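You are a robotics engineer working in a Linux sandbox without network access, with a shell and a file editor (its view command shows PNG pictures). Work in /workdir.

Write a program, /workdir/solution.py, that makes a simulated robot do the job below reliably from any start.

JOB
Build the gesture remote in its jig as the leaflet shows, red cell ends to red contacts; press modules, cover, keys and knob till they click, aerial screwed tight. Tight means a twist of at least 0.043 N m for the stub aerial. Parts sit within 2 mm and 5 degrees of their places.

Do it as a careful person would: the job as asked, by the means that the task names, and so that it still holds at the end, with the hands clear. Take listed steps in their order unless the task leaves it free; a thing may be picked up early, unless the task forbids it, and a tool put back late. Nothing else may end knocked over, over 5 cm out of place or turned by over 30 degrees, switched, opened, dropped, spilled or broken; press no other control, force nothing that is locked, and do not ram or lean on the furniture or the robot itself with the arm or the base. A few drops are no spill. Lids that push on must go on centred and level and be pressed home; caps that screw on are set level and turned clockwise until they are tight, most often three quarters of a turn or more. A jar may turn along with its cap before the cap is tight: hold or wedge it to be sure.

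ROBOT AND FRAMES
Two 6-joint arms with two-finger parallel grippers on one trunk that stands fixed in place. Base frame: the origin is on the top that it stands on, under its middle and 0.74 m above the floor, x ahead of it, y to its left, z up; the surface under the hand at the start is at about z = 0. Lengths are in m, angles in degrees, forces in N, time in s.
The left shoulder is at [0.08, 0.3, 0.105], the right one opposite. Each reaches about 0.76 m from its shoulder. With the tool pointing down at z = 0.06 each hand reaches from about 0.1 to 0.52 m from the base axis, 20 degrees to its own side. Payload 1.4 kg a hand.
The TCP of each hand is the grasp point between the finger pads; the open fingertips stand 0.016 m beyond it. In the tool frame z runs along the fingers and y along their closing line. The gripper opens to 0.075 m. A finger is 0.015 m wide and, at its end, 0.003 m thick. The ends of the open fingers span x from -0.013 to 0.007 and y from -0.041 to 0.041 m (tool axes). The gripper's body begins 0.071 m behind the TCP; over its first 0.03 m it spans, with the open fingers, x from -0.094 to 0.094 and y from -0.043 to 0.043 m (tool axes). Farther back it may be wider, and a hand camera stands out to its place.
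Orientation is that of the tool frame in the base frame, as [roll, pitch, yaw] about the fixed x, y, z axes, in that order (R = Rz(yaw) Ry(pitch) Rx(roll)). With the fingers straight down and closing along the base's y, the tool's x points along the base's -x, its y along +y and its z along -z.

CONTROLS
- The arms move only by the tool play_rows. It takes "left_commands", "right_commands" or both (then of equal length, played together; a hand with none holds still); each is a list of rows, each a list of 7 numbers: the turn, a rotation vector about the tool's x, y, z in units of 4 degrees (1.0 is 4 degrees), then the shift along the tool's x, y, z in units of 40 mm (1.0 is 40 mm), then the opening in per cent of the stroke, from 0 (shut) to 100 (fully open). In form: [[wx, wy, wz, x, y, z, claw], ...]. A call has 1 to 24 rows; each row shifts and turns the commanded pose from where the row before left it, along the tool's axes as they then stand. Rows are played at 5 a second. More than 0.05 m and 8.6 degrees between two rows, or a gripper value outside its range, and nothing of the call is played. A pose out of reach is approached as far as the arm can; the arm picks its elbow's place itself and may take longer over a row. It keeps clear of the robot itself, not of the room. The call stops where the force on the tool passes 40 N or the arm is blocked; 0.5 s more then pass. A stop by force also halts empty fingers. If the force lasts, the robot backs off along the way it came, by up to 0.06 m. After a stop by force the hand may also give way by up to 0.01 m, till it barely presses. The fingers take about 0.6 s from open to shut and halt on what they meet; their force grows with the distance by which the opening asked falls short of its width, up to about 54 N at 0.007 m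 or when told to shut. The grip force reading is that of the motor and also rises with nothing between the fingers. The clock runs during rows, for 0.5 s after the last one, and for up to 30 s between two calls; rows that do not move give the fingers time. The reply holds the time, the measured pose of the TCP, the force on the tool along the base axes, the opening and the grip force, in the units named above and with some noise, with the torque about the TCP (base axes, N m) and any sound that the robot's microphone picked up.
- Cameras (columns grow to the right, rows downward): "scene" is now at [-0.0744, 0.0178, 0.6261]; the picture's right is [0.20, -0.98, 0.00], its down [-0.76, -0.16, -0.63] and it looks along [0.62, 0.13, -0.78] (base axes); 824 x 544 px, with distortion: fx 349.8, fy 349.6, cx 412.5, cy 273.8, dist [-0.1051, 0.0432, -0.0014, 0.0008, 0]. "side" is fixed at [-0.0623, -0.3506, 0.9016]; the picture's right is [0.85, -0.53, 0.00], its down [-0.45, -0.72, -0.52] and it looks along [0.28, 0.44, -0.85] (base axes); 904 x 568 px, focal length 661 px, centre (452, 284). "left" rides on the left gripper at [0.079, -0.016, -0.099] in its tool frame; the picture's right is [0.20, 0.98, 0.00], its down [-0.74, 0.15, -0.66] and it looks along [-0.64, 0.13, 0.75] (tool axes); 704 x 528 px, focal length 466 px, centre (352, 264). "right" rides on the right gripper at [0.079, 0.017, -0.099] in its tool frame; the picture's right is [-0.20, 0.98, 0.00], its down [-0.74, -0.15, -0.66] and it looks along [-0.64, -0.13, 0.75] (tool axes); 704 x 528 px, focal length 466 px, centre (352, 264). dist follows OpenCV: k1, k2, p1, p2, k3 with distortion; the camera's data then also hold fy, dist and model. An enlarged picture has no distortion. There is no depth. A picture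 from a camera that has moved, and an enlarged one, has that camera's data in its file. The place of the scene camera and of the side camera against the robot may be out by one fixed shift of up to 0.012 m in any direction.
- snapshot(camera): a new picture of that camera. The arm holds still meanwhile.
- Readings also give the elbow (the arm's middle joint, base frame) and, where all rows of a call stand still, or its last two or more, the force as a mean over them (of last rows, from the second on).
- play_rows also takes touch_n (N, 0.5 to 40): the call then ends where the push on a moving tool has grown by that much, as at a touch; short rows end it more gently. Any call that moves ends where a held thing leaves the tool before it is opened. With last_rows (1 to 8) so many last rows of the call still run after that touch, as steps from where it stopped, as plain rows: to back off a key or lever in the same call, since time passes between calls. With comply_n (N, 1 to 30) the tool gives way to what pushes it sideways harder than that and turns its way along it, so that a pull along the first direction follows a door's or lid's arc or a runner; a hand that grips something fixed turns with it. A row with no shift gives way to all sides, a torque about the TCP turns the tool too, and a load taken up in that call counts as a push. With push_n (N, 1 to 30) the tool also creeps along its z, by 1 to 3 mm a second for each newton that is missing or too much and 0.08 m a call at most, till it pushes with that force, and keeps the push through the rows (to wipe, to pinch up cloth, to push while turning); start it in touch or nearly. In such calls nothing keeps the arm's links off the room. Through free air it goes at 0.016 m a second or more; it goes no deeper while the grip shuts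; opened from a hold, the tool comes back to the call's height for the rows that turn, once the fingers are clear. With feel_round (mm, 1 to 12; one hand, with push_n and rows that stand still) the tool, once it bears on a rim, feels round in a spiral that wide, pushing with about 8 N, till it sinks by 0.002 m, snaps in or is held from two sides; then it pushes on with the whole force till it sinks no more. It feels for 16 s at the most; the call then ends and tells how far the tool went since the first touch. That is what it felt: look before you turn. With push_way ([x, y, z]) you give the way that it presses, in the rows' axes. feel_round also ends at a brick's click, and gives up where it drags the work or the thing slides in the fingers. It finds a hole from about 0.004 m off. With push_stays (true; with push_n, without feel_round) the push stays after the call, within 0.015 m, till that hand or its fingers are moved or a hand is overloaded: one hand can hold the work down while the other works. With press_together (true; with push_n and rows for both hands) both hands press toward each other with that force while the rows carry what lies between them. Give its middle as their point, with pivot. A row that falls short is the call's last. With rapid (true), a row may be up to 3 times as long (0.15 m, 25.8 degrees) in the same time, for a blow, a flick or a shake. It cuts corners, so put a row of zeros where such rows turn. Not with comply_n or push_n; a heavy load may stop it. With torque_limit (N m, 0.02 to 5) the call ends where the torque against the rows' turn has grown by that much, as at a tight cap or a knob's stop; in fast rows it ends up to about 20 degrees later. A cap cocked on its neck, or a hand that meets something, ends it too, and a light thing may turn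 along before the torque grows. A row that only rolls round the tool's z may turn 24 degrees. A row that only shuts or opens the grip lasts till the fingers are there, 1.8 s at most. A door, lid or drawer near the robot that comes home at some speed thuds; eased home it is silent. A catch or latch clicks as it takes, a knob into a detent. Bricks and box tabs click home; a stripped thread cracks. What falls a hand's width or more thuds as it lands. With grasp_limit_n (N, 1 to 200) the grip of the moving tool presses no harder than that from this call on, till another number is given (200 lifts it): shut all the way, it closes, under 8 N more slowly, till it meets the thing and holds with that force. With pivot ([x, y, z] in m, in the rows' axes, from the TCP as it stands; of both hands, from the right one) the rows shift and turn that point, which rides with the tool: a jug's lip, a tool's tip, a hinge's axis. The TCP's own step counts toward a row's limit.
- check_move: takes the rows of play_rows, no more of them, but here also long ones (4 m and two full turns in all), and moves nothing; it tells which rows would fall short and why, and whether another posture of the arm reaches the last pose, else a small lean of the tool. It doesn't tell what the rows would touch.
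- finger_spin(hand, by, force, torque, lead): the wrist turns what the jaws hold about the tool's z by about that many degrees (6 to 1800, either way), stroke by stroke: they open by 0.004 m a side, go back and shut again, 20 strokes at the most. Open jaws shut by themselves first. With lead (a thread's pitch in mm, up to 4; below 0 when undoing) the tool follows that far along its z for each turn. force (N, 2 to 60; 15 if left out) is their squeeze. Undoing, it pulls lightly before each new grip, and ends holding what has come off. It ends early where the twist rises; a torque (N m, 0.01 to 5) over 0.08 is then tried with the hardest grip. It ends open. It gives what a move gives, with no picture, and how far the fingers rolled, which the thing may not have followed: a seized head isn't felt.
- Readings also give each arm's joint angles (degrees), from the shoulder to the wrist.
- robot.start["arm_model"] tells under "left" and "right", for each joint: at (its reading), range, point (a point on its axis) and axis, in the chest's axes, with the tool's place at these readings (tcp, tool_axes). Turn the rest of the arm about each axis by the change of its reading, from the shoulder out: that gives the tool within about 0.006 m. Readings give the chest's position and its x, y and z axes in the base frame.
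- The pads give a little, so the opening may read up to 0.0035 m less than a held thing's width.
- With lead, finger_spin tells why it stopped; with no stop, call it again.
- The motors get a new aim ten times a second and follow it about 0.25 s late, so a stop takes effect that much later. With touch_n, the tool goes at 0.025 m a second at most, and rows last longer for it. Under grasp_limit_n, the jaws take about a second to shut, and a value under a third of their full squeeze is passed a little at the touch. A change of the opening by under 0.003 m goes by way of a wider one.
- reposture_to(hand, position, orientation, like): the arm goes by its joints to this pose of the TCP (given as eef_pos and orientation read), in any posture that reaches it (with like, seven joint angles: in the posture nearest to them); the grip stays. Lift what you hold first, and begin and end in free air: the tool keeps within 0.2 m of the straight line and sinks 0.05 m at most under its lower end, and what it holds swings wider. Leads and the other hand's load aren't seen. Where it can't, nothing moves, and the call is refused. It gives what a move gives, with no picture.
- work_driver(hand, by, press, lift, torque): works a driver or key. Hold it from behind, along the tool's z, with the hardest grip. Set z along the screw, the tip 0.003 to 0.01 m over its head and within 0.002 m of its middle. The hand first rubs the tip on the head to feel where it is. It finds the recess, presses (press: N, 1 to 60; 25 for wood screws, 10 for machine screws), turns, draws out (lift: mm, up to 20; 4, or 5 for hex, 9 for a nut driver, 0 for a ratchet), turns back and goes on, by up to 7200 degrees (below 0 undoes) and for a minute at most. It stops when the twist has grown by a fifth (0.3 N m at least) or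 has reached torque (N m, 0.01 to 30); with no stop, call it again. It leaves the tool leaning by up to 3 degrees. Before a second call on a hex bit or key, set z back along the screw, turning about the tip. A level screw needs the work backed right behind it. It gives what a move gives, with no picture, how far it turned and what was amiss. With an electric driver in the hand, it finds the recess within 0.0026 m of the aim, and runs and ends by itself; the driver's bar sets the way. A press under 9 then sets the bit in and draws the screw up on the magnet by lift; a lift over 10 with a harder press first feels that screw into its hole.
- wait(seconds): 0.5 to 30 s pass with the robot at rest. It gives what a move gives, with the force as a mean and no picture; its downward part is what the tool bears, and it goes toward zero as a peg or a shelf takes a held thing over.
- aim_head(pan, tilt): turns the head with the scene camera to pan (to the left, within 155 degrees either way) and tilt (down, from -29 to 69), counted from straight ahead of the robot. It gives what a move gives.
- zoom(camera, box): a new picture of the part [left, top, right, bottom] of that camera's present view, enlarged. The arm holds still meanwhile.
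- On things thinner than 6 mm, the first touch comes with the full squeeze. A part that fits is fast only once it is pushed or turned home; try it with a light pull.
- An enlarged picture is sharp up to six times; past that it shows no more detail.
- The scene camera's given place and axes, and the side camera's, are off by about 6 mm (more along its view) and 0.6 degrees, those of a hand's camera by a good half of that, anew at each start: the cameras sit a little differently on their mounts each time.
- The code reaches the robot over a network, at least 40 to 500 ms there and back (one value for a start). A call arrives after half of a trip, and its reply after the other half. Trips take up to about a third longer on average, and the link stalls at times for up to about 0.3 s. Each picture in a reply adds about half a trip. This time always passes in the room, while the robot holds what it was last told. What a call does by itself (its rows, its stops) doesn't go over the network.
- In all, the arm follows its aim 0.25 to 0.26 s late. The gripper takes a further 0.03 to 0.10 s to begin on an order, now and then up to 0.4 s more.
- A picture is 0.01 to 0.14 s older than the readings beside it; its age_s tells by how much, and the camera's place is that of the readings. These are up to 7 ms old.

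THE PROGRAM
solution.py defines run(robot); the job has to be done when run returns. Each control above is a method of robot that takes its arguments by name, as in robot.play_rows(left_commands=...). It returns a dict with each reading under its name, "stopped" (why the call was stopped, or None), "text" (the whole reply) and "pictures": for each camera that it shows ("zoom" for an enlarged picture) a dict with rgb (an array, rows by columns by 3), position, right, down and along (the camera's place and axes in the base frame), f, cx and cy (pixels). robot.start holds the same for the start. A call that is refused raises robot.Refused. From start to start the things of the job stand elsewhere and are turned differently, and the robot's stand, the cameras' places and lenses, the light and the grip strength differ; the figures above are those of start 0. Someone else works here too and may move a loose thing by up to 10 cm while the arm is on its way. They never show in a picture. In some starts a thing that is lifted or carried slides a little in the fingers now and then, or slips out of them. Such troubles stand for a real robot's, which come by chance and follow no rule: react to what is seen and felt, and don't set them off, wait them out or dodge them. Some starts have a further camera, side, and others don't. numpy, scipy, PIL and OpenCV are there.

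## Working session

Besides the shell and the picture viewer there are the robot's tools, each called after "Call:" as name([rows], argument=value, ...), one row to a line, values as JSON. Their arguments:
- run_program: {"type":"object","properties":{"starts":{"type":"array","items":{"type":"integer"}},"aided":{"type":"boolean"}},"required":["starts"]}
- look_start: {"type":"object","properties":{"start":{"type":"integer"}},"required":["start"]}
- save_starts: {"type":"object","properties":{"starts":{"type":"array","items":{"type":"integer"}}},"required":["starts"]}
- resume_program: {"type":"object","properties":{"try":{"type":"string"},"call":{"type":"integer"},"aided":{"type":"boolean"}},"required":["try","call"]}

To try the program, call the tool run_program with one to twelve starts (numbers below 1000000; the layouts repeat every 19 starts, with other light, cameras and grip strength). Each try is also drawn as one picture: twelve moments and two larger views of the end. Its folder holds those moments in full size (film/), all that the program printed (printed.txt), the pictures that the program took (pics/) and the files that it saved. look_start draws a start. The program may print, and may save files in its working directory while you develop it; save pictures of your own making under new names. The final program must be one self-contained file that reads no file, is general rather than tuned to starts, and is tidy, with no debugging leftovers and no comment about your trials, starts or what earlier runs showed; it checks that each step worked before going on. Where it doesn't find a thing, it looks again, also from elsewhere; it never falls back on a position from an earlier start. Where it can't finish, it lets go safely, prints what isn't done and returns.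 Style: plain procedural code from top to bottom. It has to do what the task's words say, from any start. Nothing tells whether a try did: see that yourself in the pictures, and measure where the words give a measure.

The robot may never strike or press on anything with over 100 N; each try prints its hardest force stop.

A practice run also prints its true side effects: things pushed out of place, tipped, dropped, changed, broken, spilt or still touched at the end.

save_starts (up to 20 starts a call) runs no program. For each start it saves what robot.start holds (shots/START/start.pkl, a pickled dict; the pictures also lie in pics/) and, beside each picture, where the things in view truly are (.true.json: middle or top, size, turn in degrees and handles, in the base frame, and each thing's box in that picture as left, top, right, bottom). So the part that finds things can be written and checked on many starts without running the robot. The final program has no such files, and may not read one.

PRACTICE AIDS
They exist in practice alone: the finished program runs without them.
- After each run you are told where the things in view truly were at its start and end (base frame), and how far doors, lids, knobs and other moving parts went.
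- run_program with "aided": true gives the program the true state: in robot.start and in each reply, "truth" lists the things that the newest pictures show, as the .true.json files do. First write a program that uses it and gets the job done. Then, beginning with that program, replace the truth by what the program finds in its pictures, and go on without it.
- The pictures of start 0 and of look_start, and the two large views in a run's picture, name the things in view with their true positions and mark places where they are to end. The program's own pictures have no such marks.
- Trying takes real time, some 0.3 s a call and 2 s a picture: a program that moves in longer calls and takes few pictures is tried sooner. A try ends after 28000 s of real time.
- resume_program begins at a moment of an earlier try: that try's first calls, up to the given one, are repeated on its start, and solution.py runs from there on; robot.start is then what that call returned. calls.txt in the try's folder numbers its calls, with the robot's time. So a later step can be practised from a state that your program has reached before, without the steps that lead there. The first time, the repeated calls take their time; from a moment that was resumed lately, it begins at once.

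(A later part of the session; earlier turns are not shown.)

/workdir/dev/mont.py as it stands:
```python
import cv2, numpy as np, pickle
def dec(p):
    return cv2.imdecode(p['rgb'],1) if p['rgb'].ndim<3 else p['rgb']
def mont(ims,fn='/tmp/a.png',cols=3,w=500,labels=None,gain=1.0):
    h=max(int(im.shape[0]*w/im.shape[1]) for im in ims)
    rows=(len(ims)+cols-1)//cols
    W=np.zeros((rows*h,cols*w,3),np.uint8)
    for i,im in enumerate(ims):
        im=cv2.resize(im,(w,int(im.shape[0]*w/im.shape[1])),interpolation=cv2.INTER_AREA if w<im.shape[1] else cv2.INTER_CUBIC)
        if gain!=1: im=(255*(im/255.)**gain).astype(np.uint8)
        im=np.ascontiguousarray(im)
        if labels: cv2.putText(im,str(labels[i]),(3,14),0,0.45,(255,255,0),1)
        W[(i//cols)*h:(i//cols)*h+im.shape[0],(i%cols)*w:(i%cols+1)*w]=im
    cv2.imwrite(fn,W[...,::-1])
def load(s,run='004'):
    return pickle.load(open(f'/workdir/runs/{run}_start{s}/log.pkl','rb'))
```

```bash
cd /workdir; W=220 ./lg 15 27 80 'plan|placed|lowered|truth|ERR|reply|DONE|release|grip'
```

```text
  155   38 ERR 87 the right hand was stopped 
  155   38   reply 88  {'taken': ''} F [] []
  155   39   reply 89  {'1.58 times; it has an f, cx and cy of its own': ''} F [] []
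  155   39 ERR 89 no way to grip the cell 
  155   39 ERR 89 no way to grip the cell 
  155   40 plan cell left 2.23 True tilt 10.37 256.36 57.67
  170   40   reply 95  {'2.00 times; it has an f, cx and cy of its own': ''} F [] []
  170   40 plan cell left 1.55 True tilt 14.97 7.55 18.37
  179   40 grip 14.00 13.00 [0.1 -0.2 -1.1] gap 2.50
  187   40   reply 106  {'taken': ''} F [] []
  187   40   reply 107  {'2.45 times; it has an f, cx and cy of its own': ''} F [] []
  193   40   reply 113  {'taken': ''} F [] []
  193   41   reply 114  {'2.64 times; it has an f, cx and cy of its own': ''} F [] []
  201   41 lowered cell [-0.5 0.2 0.2]
  201   41   reply 122  {'2.26 times; it has an f, cx and cy of its own': ''} F [] []
  201   41    truth cell [2.2 -9.1 7.6] yaw 90.00 tilt 24 z [5.0 31.0]
  201   41 release gap 5.00
  205   41   reply 125  {'taken': ''} F [] []
  205   41   reply 126  {'2.42 times; it has an f, cx and cy of its own': ''} F [] []
  205   41 placed cell [22.4 41.2 37.0] [-0.1 -1.0 5.7 5.9 -3.2 0.1] off 5.54
  205   41    truth cell [2.2 -10.1 5.6] yaw 91.00 tilt 24 z [1.0 31.0]
  205   41 ERR 126 the cell does not sit right 
  205   41 plan cell left 0.26 True tilt 4.15 6.91 2.54
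  207   41   reply 128  {'2.05 times; it has an f, cx and cy of its own': ''} F [] []
  207   42 plan cell left 0.22 True tilt 2.95 4.26 0.97
  217   42 grip 14.00 12.90 [0.3 -0.5 -0.3] gap 5.00
  221   43   reply 139  {'taken': ''} F [] []
  221   43   reply 140  {'2.38 times; it has an f, cx and cy of its own': ''} F [] []
  227   43   reply 146  {'taken': ''} F [] []
  227   43   reply 147  {'2.56 times; it has an f, cx and cy of its own': ''} F [] []
  234   43 lowered cell [-1.1 0.1 0.8]
  234   43   reply 154  {'2.20 times; it has an f, cx and cy of its own': ''} F [] []
  234   43    truth cell [3.2 -9.1 6.6] yaw 92.00 tilt 25 z [3.0 31.0]
  234   43 release gap 5.00
  237   43   reply 157  {'taken': ''} F [] []
  237   43   reply 158  {'2.32 times; it has an f, cx and cy of its own': ''} F [] []
  237   44 placed cell [9.1 7.6 8.5] [0.1 -0.7 0.2 -4.0 0.1 1.8] off 2.31
  237   44    truth cell [7.2 -11.1 6.6] yaw 83.00 tilt 15 z [4.0 29.0]
  237   44 ERR 158 the cell does not sit right 
  237   44 plan cell left 0.38 True tilt 3.99 8.49 7.94
  241   44   reply 161  {'2.07 times; it has an f, cx and cy of its own': ''} F [] []
  241   46 plan cell left 0.40 True tilt 5.50 9.06 10.14
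  252   46 grip 14.00 12.90 [-0.2 -0.4 -1.2] gap 3.50
  256   46   reply 172  {'taken': ''} F [] []
  256   46   reply 173  {'2.37 times; it has an f, cx and cy of its own': ''} F [] []
  264   47   reply 180  {'taken': ''} F [] []
  264   47   reply 181  {'2.56 times; it has an f, cx and cy of its own': ''} F [] []
  271   47 lowered cell [-1.7 -0.6 0.9]
  271   47   reply 188  {'2.21 times; it has an f, cx and cy of its own': ''} F [] []
  271   47    truth cell [3.2 -10.1 5.6] yaw 92.00 tilt 14 z [3.0 29.0]
  271   47 release gap 5.00
  274   47   reply 191  {'taken': ''} F [] []
  274   47   reply 192  {'2.26 times; it has an f, cx and cy of its own': ''} F [] []
  274   47 placed cell [45.5 22.4 15.8] [-0.3 -1.1 -0.4 -2.2 -3.1 -0.1] off 1.47
  274   47    truth cell [3.2 -12.1 -0.4] yaw 90.00 tilt 41 z [0.0 20.0]
  274   47 DONE cell clicks 0 off 1.47
  274   48 plan cell right 2.73 True tilt 0.06 581.39 86.72
  292   48   reply 199  {'2.23 times; it has an f, cx and cy of its own': ''} F [] []
  292   49 plan cell right 1.93 True tilt 0.32 2.80 0.23
  302   49 grip 14.00 13.00 [-0.1 -0.7 -1.3] gap 5.00
  311   49   reply 211  {'taken': ''} F [] []
  311   49   reply 212  {'2.61 times; it has an f, cx and cy of its own': ''} F [] []
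  318   49   reply 218  {'taken': ''} F [] []
  318   49   reply 219  {'2.82 times; it has an f, cx and cy of its own': ''} F [] []
  326   49 lowered cell [0.5 1.1 -1.1]
  326   50   reply 227  {'2.39 times; it has an f, cx and cy of its own': ''} F [] []
  326   50    truth cell [5.2 -9.9 5.6] yaw -90.00 tilt 2 z [8.0 23.0]
  326   50 release gap 2.00
  329   50   reply 230  {'taken': ''} F [] []
  329   50   reply 231  {'2.67 times; it has an f, cx and cy of its own': ''} F [] []
  329   50 placed cell [59.0 42.7 21.6] [0.5 0.5 -0.7 0.9 4.7 0.5] off 0.69
  329   50    truth cell [4.2 -9.9 -0.4] yaw -90.00 tilt 28 z [1.0 20.0]
  329   50 DONE cell clicks 0 off 0.69
  329   50 ERR 231 no way to grip the cell 
  329   50 ERR 231 no way to grip the cell 
  329   50 ERR 231 no way to grip the cell 
  329   50 ERR 231 no way to grip the cell 
  329   50 ERR 231 no way to grip the cell 
  329   50 ERR 231 no way to grip the cell 
  329   50 ERR 231 gave up on the cell 
```

```bash
cd /workdir; cat dev/hooks.py; cat lg; cat dev/show.py; cat dev/core.py
```

```text
# dev-only logging
import os, pickle, time, json
DEV_UNITS = np.array([1000, 1000, 1000, 57.3, 57.3, 57.3])
def _fmt(x):
    if isinstance(x, np.ndarray): return '[' + ' '.join('%.1f' % v for v in x.ravel()) + ']'
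    if isinstance(x, (float, np.floating)): return '%.2f' % x
    if isinstance(x, tuple): return '(' + ' '.join(_fmt(y) for y in x) + ')'
    return str(x)
def log(job, *a):
    with open('log.txt', 'a') as f: f.write('%5.0f %4.0f ' % (job.get('time', 0), time.process_time()) + ' '.join(_fmt(x) for x in a) + '\n')
def log_reply(job, r):
    job['time'] = r.get('time', job.get('time', 0))
    known = ('stopped', 'text', 'time', 'pictures', 'truth', 'chest position', 'chest axes', 'head pan, tilt', 'stops so far')
    extra = {k: v for k, v in r.items() if k not in known and not k.startswith('stopped') and not k.startswith(('left_', 'right_')) and 'allow a turn' not in k}
    if r.get('stopped') or extra:
        log(job, '  reply', job['robot'].n, (r.get('stopped') or '')[:110], extra or '', 'F', np.array(r.get('left_wrist_force', [])), np.array(r.get('right_wrist_force', [])))
def log_trouble(job, e):
    import traceback
    log(job, 'ERR', job['robot'].n, e, '' if type(e) is RuntimeError else traceback.format_exc())
def log_end(job):
    import resource
    log(job, 'END', job['robot'].n, [p['name'] for p in job['parts'] if not p['done']], 'MB', resource.getrusage(resource.RUSAGE_SELF).ru_maxrss // 1000)
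    take = job['robot'].zoom(camera='scene', box=zoom_box(job, 'scene', carry(job['bench'], 0.04 * UP), 0.17)) if 'bench' in job else None
    if take: cv2.imwrite('end_zoom.jpg', take['pictures']['zoom']['rgb'][..., ::-1]); json.dump(take.get('truth', []), open('end_truth.json', 'w'))
def overlay(view,things,others=(),k=1,crop=None,gain=0.75,col=(0,255,255)):
    im=np.clip(view['raw']*view['gain'],0,255); im=(255*(im/255.)**gain).astype(np.uint8)
    im=cv2.resize(im,None,fx=k,fy=k,interpolation=cv2.INTER_CUBIC); allp=[]
    for i,(sh,T) in enumerate(things):
        e=visible_edges(view,sh,T,list(others)+[t for j,t in enumerate(things) if j!=i]+[t for t in view['in front'] if t[0] is not sh],700)
        if e is None: continue
        P=(project(view,carry(T,e['points']))+.5)*k-.5; allp.append(P)
        for p,pl in zip(P,e['plain']): 
            x,y=np.round(p).astype(int); im[y:y+1+(k>2),x:x+1+(k>2)]=(255,0,255) if pl else col
    if crop and allp:
        P=np.vstack(allp); c=(P.min(0)+P.max(0))/2; h=max(np.ptp(P,axis=0))/2*crop
        im=cv2.getRectSubPix(im,(int(2*h),int(2*h)),tuple(map(float,c)))
    return im
def log_view(job, tag, view, things=(), **more):
    n = job['nview'] = job.get('nview', 0) + 1; os.makedirs('v', exist_ok=True)
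    v = {**view, 'blurred': {}}; v['raw'] = cv2.imencode('.jpg', view['raw'], [cv2.IMWRITE_JPEG_QUALITY, 96, cv2.IMWRITE_JPEG_SAMPLING_FACTOR, cv2.IMWRITE_JPEG_SAMPLING_FACTOR_444])[1]
    state = [(p['name'], p['T'], p['done']) for p in job['parts']]
    pickle.dump(dict(tag=tag, view=v, things=list(things), bench=job.get('bench'), parts=state, **more), open('v/%03d_%s.pkl' % (n, tag.replace(' ', '_')), 'wb'))
    log(job, '  view', n, tag)
class Counting:
    def __init__(self, robot, n=0): self._r = robot; self.n = n; self.start = robot.start; self.Refused = robot.Refused; self.last = None
    def __getattr__(self, k):
        f = getattr(self._r, k)
        def g(**kw):
            r = f(**kw); self.n += 1; self.last = r
            return r
        return g
def checkpoint(job, tag, extra=None):
    os.makedirs('cp', exist_ok=True); r = job['robot']; job['robot'] = None
    keep = [{k: p.pop(k) for k in ('grips', 'fittings', 'widths', 'costs') if k in p} for p in job['parts']]
    pics = {k: e['picture'] for k, e in job['eyes'].items()}
    for k, e in job['eyes'].items(): e['picture'] = {**pics[k], 'rgb': np.zeros(pics[k]['rgb'].shape[:2] + (0,), np.uint8)}
    pickle.dump((job, extra, r.n), open('cp/%04d_%s.pkl' % (r.n, tag.replace(' ', '_')), 'wb')); job['robot'] = r
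    for p, k in zip(job['parts'], keep): p.update(k)
    for k, e in job['eyes'].items(): e['picture'] = pics[k]
    log(job, 'checkpoint', r.n, tag)
def restore(robot, f):
    job, extra, n = pickle.load(open(f, 'rb')); job['robot'] = Counting(robot, n)
    for p, q in zip(job['parts'], make_parts()):
        p.update({k: v for k, v in q.items() if k not in ('T', 'done', 'tries')}); p.pop('fittings', None)
    update_bench(job); return job, extra
def log_truth(job, part, arm=None):
    if 'truth' not in job['robot'].start: return
    m = carry(goal_of(job, part), part['shape']['middle'])
    if arm:
        view = take_view(job, arm['side'], m, 0.07); log_view(job, 'lowered ' + part['name'], view, [(part['shape'], goal_of(job, part))])
    ts = [t for t in job['robot'].last.get('truth', []) if tname(t) == part['name']]
    if ts:
        t = min(ts, key=lambda t: np.linalg.norm(t['centre'] - m))
        log(job, '   truth', part['name'], (np.array(t['centre']) - m) / MM, 'yaw', t['yaw'], 'tilt', t['tilt'], 'z', np.array(t['foot_top_z']) / MM - 18)
NAMES={'red-tipped cell':'cell','main board':'board','remote cover':'cover','speed knob':'knob'}
def tname(t): return NAMES.get(t['name'],t['name'].replace(' cap',''))
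#!/bin/bash
# lg RUN START [tail n] [pattern]
grep -v '  search\|  view' $(ls -d /workdir/runs/$(printf %03d $1)_start$2 /workdir/runs/$(printf %03d $1)_start$2_* 2>/dev/null | head -1)/log.txt | grep -E "${4:-.}" | tail -${3:-40} | cut -c1-${W:-190}
# usage: show.py run start n1,n2,.. [cols] [width]
from core import *
r,s=sys.argv[1:3]; ims=[];lab=[]
for n in sys.argv[3].split(','):
    for f in sorted(glob.glob(rundir(r,s)+('/v/%03d_*'%int(n) if n.isdigit() else f'/v/*{n}*'))):
        d=LV(f); ims.append(overlay(d['view'],d['things'])); lab.append(os.path.basename(f)[:-4])
mont(ims,cols=int(sys.argv[4]) if len(sys.argv)>4 else 3,w=int(sys.argv[5]) if len(sys.argv)>5 else 520,labels=lab)
import sys,os; sys.path.insert(0,'/workdir/dev')
import numpy as np, cv2, pickle, json, time, glob
from scipy.spatial.transform import Rotation
from mont import *
np.set_printoptions(precision=2,suppress=True,linewidth=200)
for _f in sorted(glob.glob('/workdir/src/*.py'))+['/workdir/dev/hooks.py']:
    exec(compile(open(_f).read(),_f,'exec'))
def V(l,gain=(1,1,1)):
    p=dict(l['pic']); p['rgb']=dec(p); return make_view(p,gain)
def LV(f):
    d=pickle.load(open(f,'rb')); d['view']['raw']=cv2.imdecode(d['view']['raw'],1); d['file']=f; d['view']['blurred']={}; return d
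def rundir(r,s): return glob.glob(f'/workdir/runs/{int(r):03d}_start{s}*')[0]
def views(r,s,pat='*'): return [LV(f) for f in sorted(glob.glob(rundir(r,s)+f'/v/*{pat}*.pkl'))]
def truth_of(s):
    tr=[json.load(open(f)) for f in glob.glob(f'/workdir/shots/{s%19}/**/*.true.json',recursive=True)]; out=[]
    for x in tr:
        for t in (x if isinstance(x,list) else x.get('things',x.get('truth'))):
            if not any(o['centre']==t['centre'] for o in out): out.append(t)
    return out
```

```bash
cd /workdir; cat src/50_views.py src/20_arm.py
```

```text
# ---------------------------------------------------------------- cameras, and where they truly are

MAT_TINT = np.log([COLOURS['mat'][0] / COLOURS['mat'][1], 1, COLOURS['mat'][2] / COLOURS['mat'][1]])
GROUND, SURROUND = make_shape(TABLE), make_shape(JIG + MAT)


def arm_of(job, camera):
    return next((arm for arm in job['arms'] if arm['side'] == camera), None)


def camera_now(job, camera):
    arm, eye = arm_of(job, camera), job['eyes'][camera]
    return hand_pose(arm) @ arm['mount'] @ arm['camera'] if arm else camera_pose(eye['picture']) @ eye['fix']


def zoom_box(job, camera, point, span):
    """The part of a camera's view that shows about that many metres round a point."""
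    picture = job['eyes'][camera]['picture']
    x, y, z = carry(inverse(camera_now(job, camera)), point)
    flat, size = np.array([x, y]) / z, np.array(picture['rgb'].shape[1::-1])
    if picture.get('dist') is not None:
        flat = flat * (1 + picture['dist'][0] * (flat @ flat) + picture['dist'][1] * (flat @ flat) ** 2)
    half = size / 2 * np.clip(span / z * picture['f'] / size[1], 1 / 6, 1)
    centre = np.clip(flat * picture['f'] + [picture['cx'], picture['cy']], half, size - half)
    return [int(round(v)) for v in np.r_[centre - half, centre + half]]


def take_view(job, camera, point=None, span=None):
    """A new view from a camera: the whole of it, or enlarged round a point."""
    arm, eye = arm_of(job, camera), job['eyes'][camera]
    if point is None:
        picture = eye['picture'] = note_reply(job, job['robot'].snapshot(camera=camera))['pictures'][camera]
    else:
        picture = note_reply(job, job['robot'].zoom(camera=camera, box=zoom_box(job, camera, point, span)))['pictures']['zoom']
    view = {**make_view(picture, (1, 1, 1) if eye['gain'] is None else eye['gain']), 'camera': camera}
    if arm:
        arm['read'] = view['T'] @ inverse(arm['camera'])
        aim_view(job, view)
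    else:
        view['T'] = view['T'] @ eye['fix']
    return view


def aim_view(job, view):
    """Put a hand's view where that hand is now known to be, with the hand and its load in front."""
    arm = arm_of(job, view['camera'])
    view['T'], view['in front'] = camera_now(job, arm['side']), [(make_shape(finger_solids(arm['opening']) + PALM), hand_pose(arm))]


def bench_things(job):
    return [(job['bench shape'], job['bench']), (GROUND, job['bench'])]


def picture_grid(view, count=30):
    return np.stack(np.meshgrid(*[np.linspace(3, size - 4, count) for size in view['size']]), -1).reshape(-1, 2)


def gain_from_mat(colours):
    """The gains that give the mat its known tint, from colours that are mostly the mat's."""
    bright = colours[colours.sum(1) >= np.median(colours.sum(1))] + 1.0
    return np.exp(MAT_TINT - np.median(np.log(bright / bright[:, 1:2]), 0)).astype(np.float32)


def balance_colours(job, view):
    """Learn a camera's colour cast from the mat."""
    grid = picture_grid(view, 50)
    expected = look_along(view, bench_things(job) + loose_things(job) + view['in front'], grid)[4]
    colours = sample(cv2.blur(view['raw'], (5, 5)).astype(np.float32), grid[expected == PALETTE.index('mat')])
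    greenness = np.log((colours[:, 1] + 1) / (colours[:, 0] + 1))
    if len(colours) > 50:
        view['gain'] = job['eyes'][view['camera']]['gain'] = gain_from_mat(colours[np.abs(greenness - np.median(greenness)) < 0.12])


def find_bench(job):
    """Find the mat and the jig on it; they fix the frame in which everything else is measured."""
    view = take_view(job, 'scene')
    step = 4 * MM
    x, y = np.meshgrid(np.arange(0.0, 0.72, step), np.arange(-0.8, 0.8, step))
    pixels = project(view, np.stack([x, y, 0 * x + MAT_TOP], -1))
    plan = sample(smooth_image(view, 1.0), pixels) + 1
    usable = in_picture(view, pixels) & (plan.sum(2) > 0.5 * np.median(plan.sum(2)))
    greenness = np.log(plan[..., 1] / plan[..., 0])
    mat_level = np.percentile(greenness[usable], 92)
    is_mat = usable & (np.abs(greenness - mat_level) < 0.12)
    view['gain'] = job['eyes']['scene']['gain'] = gain_from_mat(plan[is_mat])
    evidence = np.where(is_mat, 1.0, np.where(usable & (greenness < mat_level), -1.0, 0.0)).astype(np.float32)
    u, v = np.meshgrid(np.arange(-55, 56) * step, np.arange(-100, 101) * step)
    best = (-np.inf, None)
    for facing in range(-105, -74, 3):
        right, away, _ = np.moveaxis(np.stack([u, v, 0 * u], -1) @ turn(UP, facing) / MM, -1, 0)
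        pattern = np.where((np.abs(right) < 340) & (np.abs(away - 15) < 160), 1.0, -1.0)
        pattern[(np.abs(right) < 92) & (np.abs(away) < 60)] = -3.0
        _, score, _, (column, row) = cv2.minMaxLoc(cv2.matchTemplate(evidence, pattern.astype(np.float32), cv2.TM_CCORR))
        best = max(best, (score, pose([x[0, column + 55], y[row + 100, 0], MAT_TOP], turn(UP, facing))), key=lambda pair: pair[0])
    shape, T = job['bench shape'], best[1]
    T = fit_edges([view], shape, T, [(GROUND, T)], weights=spread(12, 1.2), reaches=(8, 5, 3), count=900)[0]
    close = take_view(job, 'scene', T[:3, 3], 0.2)
    T = coarse_align(close, shape, T, [(GROUND, T)], 25)
    T, share, _ = fit_edges([view, close], shape, T, [(GROUND, T)], weights=spread(12, 1.2), reaches=(6, 4, 3, 2), count=900)
    log(job, 'bench', share, T[:3, 3] / MM, heading(T[:3, 0]))  #DEV
    if share < 0.25:
        return False
    job['bench'] = pose(at_height(view, project(view, T[:3, 3]), MAT_TOP), turn(UP, heading(T[:3, 0])))
    job['eyes']['scene']['fix'] = inverse(view['T'] @ inverse(job['eyes']['scene']['fix'])) @ job['bench'] @ inverse(T) @ view['T']
    return True


def held_things(arm):
    return [] if arm['held'] is None else [(arm['held']['shape'], hand_pose(arm) @ arm['in hand'])]


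def locate_hand(job, arm, view, mm=2.0, degrees=0.5, learn=False):
    """Correct where a hand is taken to be, by the bench in its view. Gives the share of the bench's edges that were met."""
    shape, bench, hand = job['bench shape'], job['bench'], hand_pose(arm)
    others = [(GROUND, bench)] + loose_things(job, arm['held']) + held_things(arm)
    prior = weights_from(spread(mm, degrees), hand[:3, 3] - bench[:3, 3])
    scale = view['f'] / job['eyes'][arm['side']]['picture']['f']
    reaches = [int(r * scale ** 0.7) for r in (14, 8, 4, 3)]
    fits = [fit_edges([view], shape, bench, others, bench, prior, reaches, 700)]
    for further in (0, -0.01, 0.01) if learn else ():
        for T, reach, twists in ((bench, 70, (-5, -2.5, 0, 2.5, 5)), (max(fits, key=lambda fit: fit[1])[0], 28, (-1.5, 0, 1.5))):
            T = coarse_align(view, shape, shifted(T, further * view['T'][:3, 2]), others, reach, twists)
            fits.append(fit_edges([view], shape, T, others, bench, prior, reaches, 500))
    T, share, weights = max(fits, key=lambda fit: fit[1])
    log(job, 'locate', arm['side'], share, difference(bench @ inverse(T) @ hand, hand) * DEV_UNITS)  #DEV
    if share > 0.2:
        arm['fix'] = bench @ inverse(T) @ arm['fix']
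        aim_view(job, view)
        if learn:
            seen = weights_from(weights - 0.99 * prior, bench[:3, 3] - hand[:3, 3])
            arm['sightings'].append((joints_for(arm, arm['read']), view['T'], loosened(seen, spread(0.5, 0.15))))
    return share


def locate_remote(job, arm, view):
    """Correct a hand's place by the remote alone, which has a little play in its jig."""
    bench = job['bench']
    others = [(SURROUND, bench), (GROUND, bench)] + loose_things(job, arm['held']) + held_things(arm)
    scale = view['f'] / job['eyes'][arm['side']]['picture']['f']
    T, share, _ = fit_edges([view], job['remote shape'], bench, others, bench, spread([0.7, 0.7, 0.3], [0.15, 0.15, 0.5]),
                            [int(r * scale ** 0.7) for r in (5, 3, 2)], 700)
    log(job, 'remote', share, difference(T, bench) * DEV_UNITS)  #DEV
    if share > 0.25:
        arm['fix'] = bench @ inverse(T) @ arm['fix']
        aim_view(job, view)


def locate_fingers(job, arm, view):
    """Learn how the camera sits on the hand, from the fingers in its view."""
    hand, fingers = hand_pose(arm), make_shape(finger_solids(arm['opening']))
    local = {**view, 'T': arm['camera'], 'in front': []}
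    known = inverse(arm['mount'])
    if 'mount weights' not in arm:
        arm['mount weights'] = weights_from(spread(3, 0.3), arm['camera'][:3, 3])
        T = coarse_align(local, fingers, known, [], 20)
    else:
        T = known
    T, share, weights = fit_edges([local], fingers, T, [], known, arm['mount weights'], (8, 4, 3))
    log(job, 'fingers', arm['side'], share, difference(T, np.eye(4)) * DEV_UNITS)  #DEV
    if share > 0.12:
        arm['mount'], arm['mount weights'] = inverse(T), loosened(weights, spread(0.7, 0.3))
        aim_view(job, view)


def viewpoint(job, arm, target, swivel=0, pitch=0, lean=0, distance=0.08):
    """A pose from which the hand's camera sees a point, as near as can be to the one wished for."""
    wish = np.array([swivel, pitch, lean, distance])
    trials = np.stack(np.meshgrid(swivel + np.arange(-60, 61, 20), np.arange(-20, 61, 10), [0, lean],
                                  np.arange(0.08, 0.36, 0.02)), -1).reshape(-1, 4)
    T = tool_pose(target, heading(target - arm['foot']) + trials[:, 0], trials[:, 1], trials[:, 2])
    T = shifted(T, -trials[:, 3:] * (T[:, :3, :3] @ unit(np.array([-0.45, 0, 1]))) - 0.045 * T[:, :3, 0])
    chart = widened(height_map(fixed_things(job) + loose_things(job, arm['held']), target, 0.5, 0.005), 0.02)
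    swept = carry(T, load_points(arm))
    clear = (swept[..., 2] > np.maximum(heights_at(chart, swept) + 0.015, 0.085)).all(1)
    q = joints_to_reach(arm, T)
    clear &= (joint_room(q) > 4) & (body_gap(arm, q) > 0.02)
    cost = np.where(clear, np.sum(((trials - wish) / [30, 15, 15, 0.05]) ** 2, 1), np.inf)
    if not np.isfinite(cost.min()):
        raise RuntimeError('no place to look from')
    return T[cost.argmin()]


def calibrate_arm(job, arm):
    """Look at the tray from several sides to learn the arm's errors."""
    take_turn(job, arm)
    for count, wish in enumerate([(0, 5, 0), (70, 0, 0), (20, 30, 18), (-20, 0, -18), (-70, 0, 0)]):
        set_opening(arm, (0.075, 0.02)[count % 2])
        travel(job, arm, viewpoint(job, arm, carry(job['bench'], 0.01 * UP), *wish))
        view = take_view(job, arm['side'])
        if not arm['sightings']:
            balance_colours(job, view)
        locate_fingers(job, arm, view)
        locate_hand(job, arm, view, *((6, 1.5) if arm['sightings'] else (12, 4)), learn=True)
        log_view(job, 'calibrate', view, bench_things(job)[:1] + view['in front'])  #DEV
        if arm['sightings']:
            calibrate(arm)
        arm['fix'] = np.eye(4)
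    log(job, 'errors', arm['errors'] / ERROR_SIZES)  #DEV
    if len(arm['sightings']) < 2:
        raise RuntimeError('the %s hand could not see the tray' % arm['side'])


# ---------------------------------------------------------------- the arms and their errors
# Joint angles here: swing, shoulder, elbow, wrist, sideways tilt and roll, counted alike for both arms.

JOINT_RANGES = np.radians([[-135, 135], [-85, 115], [18, 172], [-87, 87], [-85, 85], [-118, 118]])
JOINT_PLAY = np.radians([0.08, 0.3, 0.22, 0.45, 0.42, 0.45])
# The errors of an arm: joint offsets, shift and turn of its foot, shift and turn of its tool, sag of two joints.
ERROR_SIZES = np.r_[np.radians([2.5] * 6), [12 * MM, 12 * MM, 4 * MM], np.radians([0.6] * 3), [1.2 * MM] * 3, np.radians([0.3] * 3),
                    np.radians([2, 0.5])]


def reading(reply, side):
    return pose(reply[side + '_eef_pos'], Rotation.from_euler('xyz', reply[side + '_orientation'], degrees=True).as_matrix())


def camera_pose(picture):
    return pose(picture['position'], Rotation.from_matrix(np.c_[picture['right'], picture['down'], picture['along']]).as_matrix())


def make_arm(start, side):
    model = start['arm_model'][side]
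    foot, shoulder, _, elbow, wrist, tilt, roll = np.array(model['point']) + start['chest position']
    roll_axis = unit(np.array(model['axis'][6]))
    centre = roll + roll_axis * ((tilt - roll) @ roll_axis)
    return {'side': side, 'outward': np.sign(foot[1]), 'foot': foot * [1, 1, 0],
            'shoulder': (np.linalg.norm((shoulder - foot)[:2]), shoulder[2]),
            'links': np.linalg.norm([elbow - shoulder, wrist - elbow, centre - wrist], axis=1),
            'bend': np.radians(angle_between(elbow - shoulder, wrist - elbow) - model['at'][3]),
            'tcp': np.array(model['tool_axes']) @ (np.array(model['tcp']) + start['chest position'] - centre),
            'camera': inverse(reading(start, side)) @ camera_pose(start['pictures'][side]), 'mount': np.eye(4),
            'errors': np.zeros(len(ERROR_SIZES)), 'sightings': [], 'fix': np.eye(4), 'parked': None,
            'read': reading(start, side), 'opening': start[side + '_grip_width'], 'claw': 100.0, 'held': None}


def arm_points(arm, q):
    """Shoulder, elbow, wrist and wrist centre."""
    slants = np.cumsum(q[..., 1:4], -1) + [0, arm['bend'], 0]
    steps = np.stack([np.sin(slants), np.cos(slants)], -1) * arm['links'][:, None]
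    out, up = np.moveaxis(np.cumsum(np.insert(steps, 0, arm['shoulder'], -2), -2), -1, 0)
    return np.stack([out * np.cos(q[..., :1]), out * np.sin(q[..., :1]), up], -1) + arm['foot']


def forward(arm, q):
    degrees = np.degrees(q)
    R = (turn(UP, degrees[..., 0]) @ turn(ASIDE, degrees[..., 1:4].sum(-1)) @ turn(AHEAD, degrees[..., 4])
         @ turn(UP, degrees[..., 5]))
    return pose(arm_points(arm, q)[..., 3, :] + R @ arm['tcp'], R)


def joints_for(arm, T):
    """The joint angles for a tool pose; NaN where it is too far."""
    centre = T[..., :3, 3] - T[..., :3, :3] @ arm['tcp'] - arm['foot']
    swing = np.arctan2(centre[..., 1], centre[..., 0])
    cos, sin = np.cos(swing)[..., None], np.sin(swing)[..., None]
    out_row, side_row = cos * T[..., 0, :3] + sin * T[..., 1, :3], cos * T[..., 1, :3] - sin * T[..., 0, :3]
    slant = np.arctan2(out_row[..., 2], T[..., 2, 2]) % (2 * np.pi)
    upper, fore, last = arm['links']
    out = np.hypot(centre[..., 0], centre[..., 1]) - arm['shoulder'][0] - last * np.sin(slant)
    up = centre[..., 2] - arm['shoulder'][1] - last * np.cos(slant)
    with np.errstate(invalid='ignore'):
        crook = np.arccos((out ** 2 + up ** 2 - upper ** 2 - fore ** 2) / (2 * upper * fore))
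    shoulder = np.arctan2(out, up) - np.arctan2(fore * np.sin(crook), upper + fore * np.cos(crook))
    elbow = crook - arm['bend']
    return np.stack([swing, shoulder, elbow, slant - shoulder - elbow, -np.arcsin(np.clip(side_row[..., 2], -1, 1)),
                     np.arctan2(side_row[..., 0], side_row[..., 1])], -1)


def error_parts(arm, errors, q):
    """The joints' errors at these angles, and the errors of foot and tool as poses."""
    offsets = np.broadcast_to(errors[:6], q.shape).copy()
    offsets[..., 1] += errors[18] * (0.5 * np.sin(q[..., 1]) - 0.2)
    offsets[..., 3] += errors[19] * np.sin(q[..., 1:4].sum(-1))
    return offsets, nudged(np.eye(4), errors[6:12], arm['foot']), nudged(np.eye(4), errors[12:18])


def true_pose(arm, q, errors=None):
    offsets, foot, tool = error_parts(arm, arm['errors'] if errors is None else errors, q)
    return foot @ forward(arm, q + offsets) @ tool


def joints_to_reach(arm, T):
    """The joint angles to ask for, so that the tool truly gets to T."""
    _, foot, tool = error_parts(arm, arm['errors'], np.zeros(6))
    q = joints_for(arm, inverse(foot) @ T @ inverse(tool))
    return q - error_parts(arm, arm['errors'], q - arm['errors'][:6])[0]


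def joint_room(q):
    """Degrees left to the nearest end of a joint's range."""
    return np.nan_to_num(np.degrees(np.minimum(q - JOINT_RANGES[:, 0], JOINT_RANGES[:, 1] - q).min(-1)), nan=-99.0)


def hand_pose(arm):
    """Where the tool truly is: by the arm's calibration, and by what its camera last saw here."""
    return arm['fix'] @ true_pose(arm, joints_for(arm, arm['read']))


def calibrate(arm):
    """Fit the arm's errors to its sightings: the joint angles, the camera's true pose and the weights of that."""
    q, cameras, weights = [np.array(column) for column in zip(*arm['sightings'])]
    seen = cameras @ inverse(arm['mount'] @ arm['camera'])
    roots = np.swapaxes(np.linalg.cholesky(weights), 1, 2)

    def misfit(errors):
        return (roots @ difference(true_pose(arm, q, errors), seen)[..., None])[..., 0]

    for _ in range(4):
        now = misfit(arm['errors'])
        slopes = np.stack([(misfit(arm['errors'] + step) - now) * 1e3 for step in np.diag(ERROR_SIZES) / 1e3], -1)
        trust = 1 / np.sqrt(1 + np.sum(now ** 2, 1, keepdims=True) / 30)
        slopes, now = (slopes * trust[..., None]).reshape(-1, len(ERROR_SIZES)), (now * trust).ravel()
        arm['errors'] = arm['errors'] - ERROR_SIZES * np.linalg.solve(
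            slopes.T @ slopes + np.eye(len(ERROR_SIZES)), slopes.T @ now + arm['errors'] / ERROR_SIZES)


def tool_pose(position, facing, pitch=0.0, lean=0.0):
    """The tool with its camera facing that heading, and the fingers pitched that way and leant sideways."""
    return pose(position, turn(UP, facing) @ turn(ASIDE, 180 - np.asarray(pitch, float)) @ turn(AHEAD, lean))
```

```bash
cd /workdir; grep -v -E "'taken'|times; it has|  search|  sink" runs/015_start27/log.txt | grep -n -B22 'was stopped' | cut -c1-260 | head -40
```

```text
65-  120   38   view 21 look cell
66-  120   38 look cell (0.51 0.67) [0.6 0.2 -1.9] 21.09 17.21
67-  120   38 plan cell right 2.03 True tilt 9.23 3.20 1.31
68-  129   38 grip 14.00 13.00 [-0.2 0.7 -0.8] gap 5.00
69-  137   38 checkpoint 68 over cell
70-  137   38 locate right 0.68 [-0.9 1.0 -0.7 -0.2 0.2 0.2]
71-  137   38 remote 0.56 [-0.0 -0.0 0.0 0.0 0.0 -0.0]
72-  137   38   view 22 aim
73-  137   38 in hand cell 0.35 [-0.9 -0.1 0.1 0.1 0.2 0.7] w 13.00
74-  137   38   view 23 hand cell
75-  137   38 aimed 1.00 0.75
76-  144   38 locate right 0.65 [0.7 -1.0 0.2 -0.0 -0.0 -0.2]
77-  144   38 remote 0.53 [-0.0 0.0 -0.0 -0.0 0.0 0.0]
78-  144   38   view 24 aim
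79-  144   38 in hand cell 0.45 [-1.0 -0.1 1.4 -0.8 -0.7 -0.3] w 13.00
80-  144   38   view 25 hand cell
81-  144   38 aimed 0.84 0.59
82-  152   38 lowered cell [0.3 0.4 -0.0]
83-  152   38   view 26 lowered cell
84-  152   38    truth cell [5.2 -11.8 8.6] yaw -89.00 tilt 7 z [9.0 29.0]
85-  152   38 release gap 2.00
86-  155   38   reply 87 stopped in row 5 (right hand): the held thing left the tool; the commanded pose is now the measured one  F [-0.1 -1.2 -0.1] [2.2 1.9 1.7]
87:  155   38 ERR 87 the right hand was stopped 
```

```bash
cd /workdir; sed -i "s/and 'allow a turn' not in k}/and 'allow a turn' not in k and k != 'taken' and 'times; it has' not in k}/" dev/hooks.py; grep -v -E "'taken'|times; it has|  search" runs/015_start27/log.txt | awk '$1>=170 && $1<=206' | cut -c1-200; ls runs/015_start27/v | sed -n 22,50p | tr '\n' ' '
```

```text
  170   40 locate left 0.06 [0.6 3.4 0.0 0.0 -0.0 0.0]
  170   40   view 29 look cell
  170   40 look cell (0.58 0.65) [-2.8 -3.2 -3.0] 7.04 14.71
  170   40 plan cell left 1.55 True tilt 14.97 7.55 18.37
  174   40    sink 22.00 [-1.0 -0.0 23.1] [0.2 -0.0 -0.5]
  175   40    sink 14 [-0.4 -0.3 14.2] [0.2 -0.1 -0.6]
  176   40    sink 9 [0.4 -0.1 8.8] [0.1 -0.2 -0.6]
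  177   40    sink 4 [0.5 0.2 4.7] [0.1 -0.1 -0.6]
  178   40    sink 0 [-0.2 -0.3 -1.1] [0.1 -0.1 -0.6]
  179   40 grip 14.00 13.00 [0.1 -0.2 -1.1] gap 2.50
  187   40 checkpoint 105 over cell
  187   40 locate left 0.73 [1.6 -0.2 -0.3 0.2 0.5 0.2]
  187   40 remote 0.62 [-0.1 -0.0 0.0 -0.0 0.0 -0.0]
  187   40   view 30 aim
  187   40 in hand cell 0.47 [2.1 -0.1 -0.9 0.3 1.2 0.5] w 13.00
  187   40   view 31 hand cell
  187   40 aimed 1.94 1.34
  191   40    sink 19.00 [0.4 -0.3 19.0] [0.2 -0.2 -0.5]
  192   40    sink 16.00 [-0.6 -0.2 16.2] [-0.2 -0.2 -0.4]
  193   40    sink 13.00 [0.1 0.1 14.1] [-0.3 -0.3 -0.3]
  193   41 locate left 0.72 [1.0 0.1 0.4 0.1 0.0 -0.1]
  193   41 remote 0.60 [-0.1 0.0 0.0 0.0 0.0 -0.0]
  193   41   view 32 aim
  193   41 in hand cell 0.33 [0.8 -0.1 -1.0 0.3 0.0 -0.0] w 13.00
  193   41   view 33 hand cell
  193   41 aimed 2.60 1.34
  195   41    sink 11 [0.3 -0.2 10.3] [-0.0 0.1 -0.4]
  196   41    sink 9 [0.0 0.3 8.9] [-0.0 0.1 -0.3]
  197   41    sink 7.50 [-0.1 -0.3 8.4] [-0.0 0.0 -0.4]
  198   41    sink 3.80 [0.1 0.2 6.2] [-0.1 0.0 -0.3]
  199   41    sink 2.80 [-1.0 1.9 5.4] [-0.0 0.1 -0.5]
  200   41    sink 1.50 [-0.7 1.8 3.7] [0.4 0.1 -0.3]
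  201   41    sink 0 [-0.5 1.3 0.2] [0.7 0.3 -0.3]
  201   41 lowered cell [-0.5 0.2 0.2]
  201   41   view 34 lowered cell
  201   41    truth cell [2.2 -9.1 7.6] yaw 90.00 tilt 24 z [5.0 31.0]
  201   41 release gap 5.00
  205   41 locate left 0.71 [-0.0 0.3 -0.6 0.0 -0.0 0.0]
  205   41 remote 0.60 [-0.1 0.0 0.0 0.0 0.0 -0.0]
  205   41   view 35 aim
  205   41 placed cell [22.4 41.2 37.0] [-0.1 -1.0 5.7 5.9 -3.2 0.1] off 5.54
  205   41   view 36 placed cell
  205   41    truth cell [2.2 -10.1 5.6] yaw 91.00 tilt 24 z [1.0 31.0]
  205   41 ERR 126 the cell does not sit right 
  205   41 checkpoint 126 after cell
  205   41 plan cell left 0.26 True tilt 4.15 6.91 2.54
022_aim.pkl 023_hand_cell.pkl 024_aim.pkl 025_hand_cell.pkl 026_lowered_cell.pkl 027_scan_right.pkl 028_close_red.pkl 029_look_cell.pkl 030_aim.pkl 031_hand_cell.pkl 032_aim.pkl 033_hand_cell.pkl 034_lowered_cell.pkl 035_aim.pkl 036_placed_cell.pkl 037_look_cell.pkl 038_aim.pkl 039_hand_cell.pkl 040_aim.pkl 041_hand_cell.pkl 042_lowered_cell.pkl 043_aim.pkl 044_placed_cell.pkl 045_look_cell.pkl 046_aim.pkl 047_hand_cell.pkl 048_aim.pkl 049_hand_cell.pkl 050_lowered_cell.pkl 
```

```bash
cd /workdir; python dev/show.py 15 27 33,34,36,41,42,44 3 560
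```

```text
(no output)
```

View /tmp/a.png

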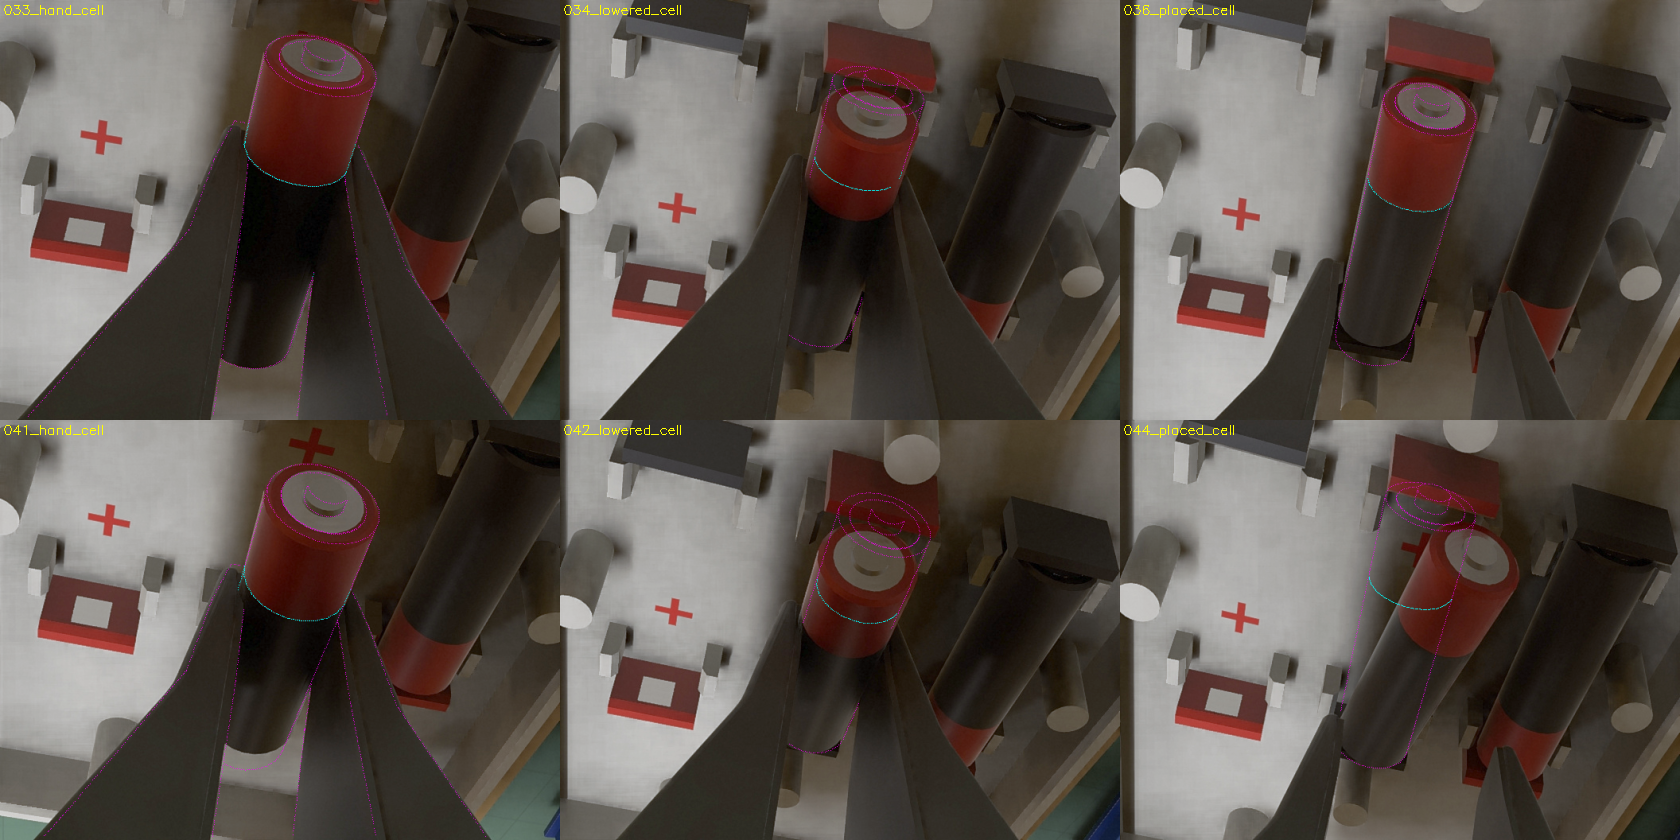

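```bash
cd /workdir; W=170 ./lg 15 37 70 'plan|placed|lowered|truth|ERR|stopped|DONE|release|grip ' | uniq -c | cut -c6- | head -60; echo; W=170 ./lg 15 20 70 'plan|placed|lowered|truth|ERR|stopped|DONE|release|grip |look' | uniq | head -60
```

```text
 1   144   36 plan cell left 2.60 True tilt 14.72 335.12 151.55
 1   163   37 plan cell left 1.89 True tilt 15.36 3.23 2.12
 1   172   37 grip 14.00 12.90 [0.3 -0.9 -1.2] gap 5.00
 1   191   37 lowered cell [-0.3 0.9 -0.6]
 1   191   37    truth cell [-5.8 5.0 4.6] yaw -90.00 tilt 16 z [5.0 25.0]
 1   191   37 release gap 2.00
 1   194   38 placed cell [71.1 45.7 43.3] [-0.5 -0.4 0.5 -1.5 0.2 -0.1] off 1.03
 1   194   38    truth cell [-5.8 5.0 -0.4] yaw -90.00 tilt 16 z [1.0 19.0]
 1   194   38 DONE cell clicks 0 off 1.03
 1   194   38 plan cell left 0.80 True tilt 0.08 214.65 103.57
 1   203   38 plan cell left 0.01 True tilt 0.27 2.83 0.53
 1   212   38 grip 14.00 13.00 [0.1 -0.5 -0.1] gap 5.00
 1   234   39 lowered cell [-0.9 -0.1 -0.0]
 1   234   39    truth cell [-5.8 6.0 6.6] yaw 90.00 tilt 11 z [6.0 29.0]
 1   234   39 release gap 5.00
 1   237   40 placed cell [15.3 44.8 39.4] [2.0 -0.7 6.2 6.3 2.9 -4.2] off 7.09
 1   237   40    truth cell [-3.8 5.0 5.6] yaw 86.00 tilt 30 z [1.0 31.0]
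 1   237   40 ERR 157 the cell does not sit right 
 1   237   40 plan cell left 0.24 True tilt 6.20 5.13 7.43
 1   241   43 plan cell left 6.48 False tilt 15.97 20.92 15.64
 2   246   45 ERR 163 no way to grip the cell 
 1   246   45 plan cell left 2.45 True tilt 14.50 106.25 6.03
 1   252   46 plan cell left 2.38 True tilt 14.77 1.80 0.69
 1   259   46 grip 14.00 13.00 [-0.1 0.0 -1.2] gap 3.50
 1   278   47 lowered cell [0.1 1.0 -0.2]
 1   278   47    truth cell [-6.8 5.4 3.6] yaw -90.00 tilt 22 z [4.0 25.0]
 1   278   47 release gap 2.00
 1   281   47   reply 193 stopped in row 4 (left hand): the held thing left the tool; the commanded pose is now the measured one  F [2.0 -1.6 1.4] [-0.2 0.7 -0.5]
 1   281   47 ERR 193 the left hand was stopped 
 1   281   49 plan cell right 5.50 True tilt 30.40 773.32 176.39
 1   304   54 plan cell right 5.38 False tilt 11.79 15.63 36.77
 1   312   58 plan cell right 4.93 False tilt 12.83 1.62 1.02
 1   324   58 grip 14.00 13.00 [-0.1 1.1 0.7] gap 5.00
 1   336   59 plan cell left 2.51 True tilt 2.00 673.98 51.53
 1   356   59 plan cell left 1.73 True tilt 1.40 2.72 1.17
 1   365   60 grip 14.00 13.10 [0.0 0.3 -1.2] gap 5.00
 1   389   60 lowered cell [1.8 1.7 1.9]
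 1   389   60    truth cell [-5.8 6.4 -0.4] yaw -91.00 tilt 49 z [0.0 20.0]
 1   389   60 release gap 2.00
 1   392   61 placed cell [25.7 21.6 20.8] [-0.3 0.1 -0.0 -1.2 0.3 -0.3] off 0.49
 1   392   61    truth cell [-6.8 6.4 -0.4] yaw -90.00 tilt 42 z [0.0 20.0]
 1   392   61 DONE cell clicks 0 off 0.49
 6   392   61 ERR 262 no way to grip the cell 
 1   392   61 ERR 262 gave up on the cell 

  147   29 plan cell left 2.51 True tilt 0.62 743.34 147.48
  170   30 look cell (0.62 0.65) [-0.5 -1.6 0.7] 17.04 2.76
  170   30 plan cell left 1.72 True tilt 0.72 2.09 1.15
  180   30 grip 14.00 13.00 [-0.8 -0.6 0.2] gap 5.00
  201   31 lowered cell [0.3 0.6 -0.4]
  201   31    truth cell [-8.3 -9.7 4.6] yaw -90.00 tilt 2 z [7.0 23.0]
  201   31 release gap 5.00
  204   31 placed cell [72.0 49.1 45.9] [-0.5 -0.3 -0.3 -1.0 2.9 -0.7] off 0.84
  204   31    truth cell [-8.3 -9.7 -0.4] yaw -91.00 tilt 7 z [2.0 18.0]
  204   31 DONE cell clicks 0 off 0.84
  204   31 plan cell left 1.54 True tilt 24.01 395.63 32.14
  211   32 look cell (0.67 0.77) [-4.2 -2.5 1.2] 26.64 0.17
  211   32 plan cell left 1.03 True tilt 25.15 6.52 1.50
  221   32 grip 14.00 13.00 [-0.0 0.2 0.3] gap 5.00
  243   33 lowered cell [-0.9 0.3 0.1]
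  243   33    truth cell [-8.3 -9.1 7.6] yaw 90.00 tilt 37 z [4.0 32.0]
  243   33 release gap 5.00
  247   33 placed cell [26.0 48.6 46.8] [0.9 -0.5 6.1 7.0 1.2 -1.4] off 6.10
  247   33    truth cell [-7.3 -10.1 5.6] yaw 89.00 tilt 53 z [0.0 32.0]
  247   33 ERR 150 the cell does not sit right 
  247   33 plan cell left 0.19 True tilt 7.03 5.05 7.82
  251   35 look cell (0.87 0.57) [25.4 3.3 0.2] 0.82 27.48
  251   36 plan cell left 10.59 False tilt 29.98 18.61 30.72
  257   38 look cell (0.66 0.83) [-0.5 -0.6 -2.6] 1.43 24.59
  257   39 ERR 156 no way to grip the cell 
  257   41 plan cell left 2.47 True tilt 14.48 13.72 34.62
  266   43 look cell (0.55 0.73) [-17.6 -12.5 -11.7] 8.54 22.93
  266   45 plan cell left 5.31 False tilt 1.49 22.02 14.70
  273   47 look cell (0.55 0.47) [0.3 0.5 0.7] 8.17 23.82
  273   48 plan cell left 4.88 False tilt 1.86 1.66 0.76
  284   48 grip 14.00 13.00 [0.7 -0.5 -0.4] gap 3.50
  302   49 look cell (0.71 0.51) [-0.0 1.0 -6.3] 0.39 16.49
  302   49 plan cell left 2.21 True tilt 0.39 14.91 179.85
  313   50 look cell (0.76 0.59) [0.5 0.1 0.7] 1.05 18.36
  313   50 plan cell left 1.73 True tilt 1.05 2.44 1.66
  323   50 grip 14.00 13.00 [0.3 0.6 -1.3] gap 5.00
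  343   51 lowered cell [0.6 0.3 -0.5]
  343   51    truth cell [-8.3 -10.1 4.6] yaw -90.00 tilt 52 z [4.0 26.0]
  343   51 release gap 2.00
  346   51   reply 212 stopped in row 4 (left hand): the held thing left the tool; the commanded pose is now the measured one  F [1.7 -1.1 -1.0] [0.3 0.6 0.3]
  346   51 ERR 212 the left hand was stopped 
  346   53 ERR 214 no way to grip the cell 
  346   54 ERR 214 no way to grip the cell 
  346   54 ERR 214 gave up on the cell 
```

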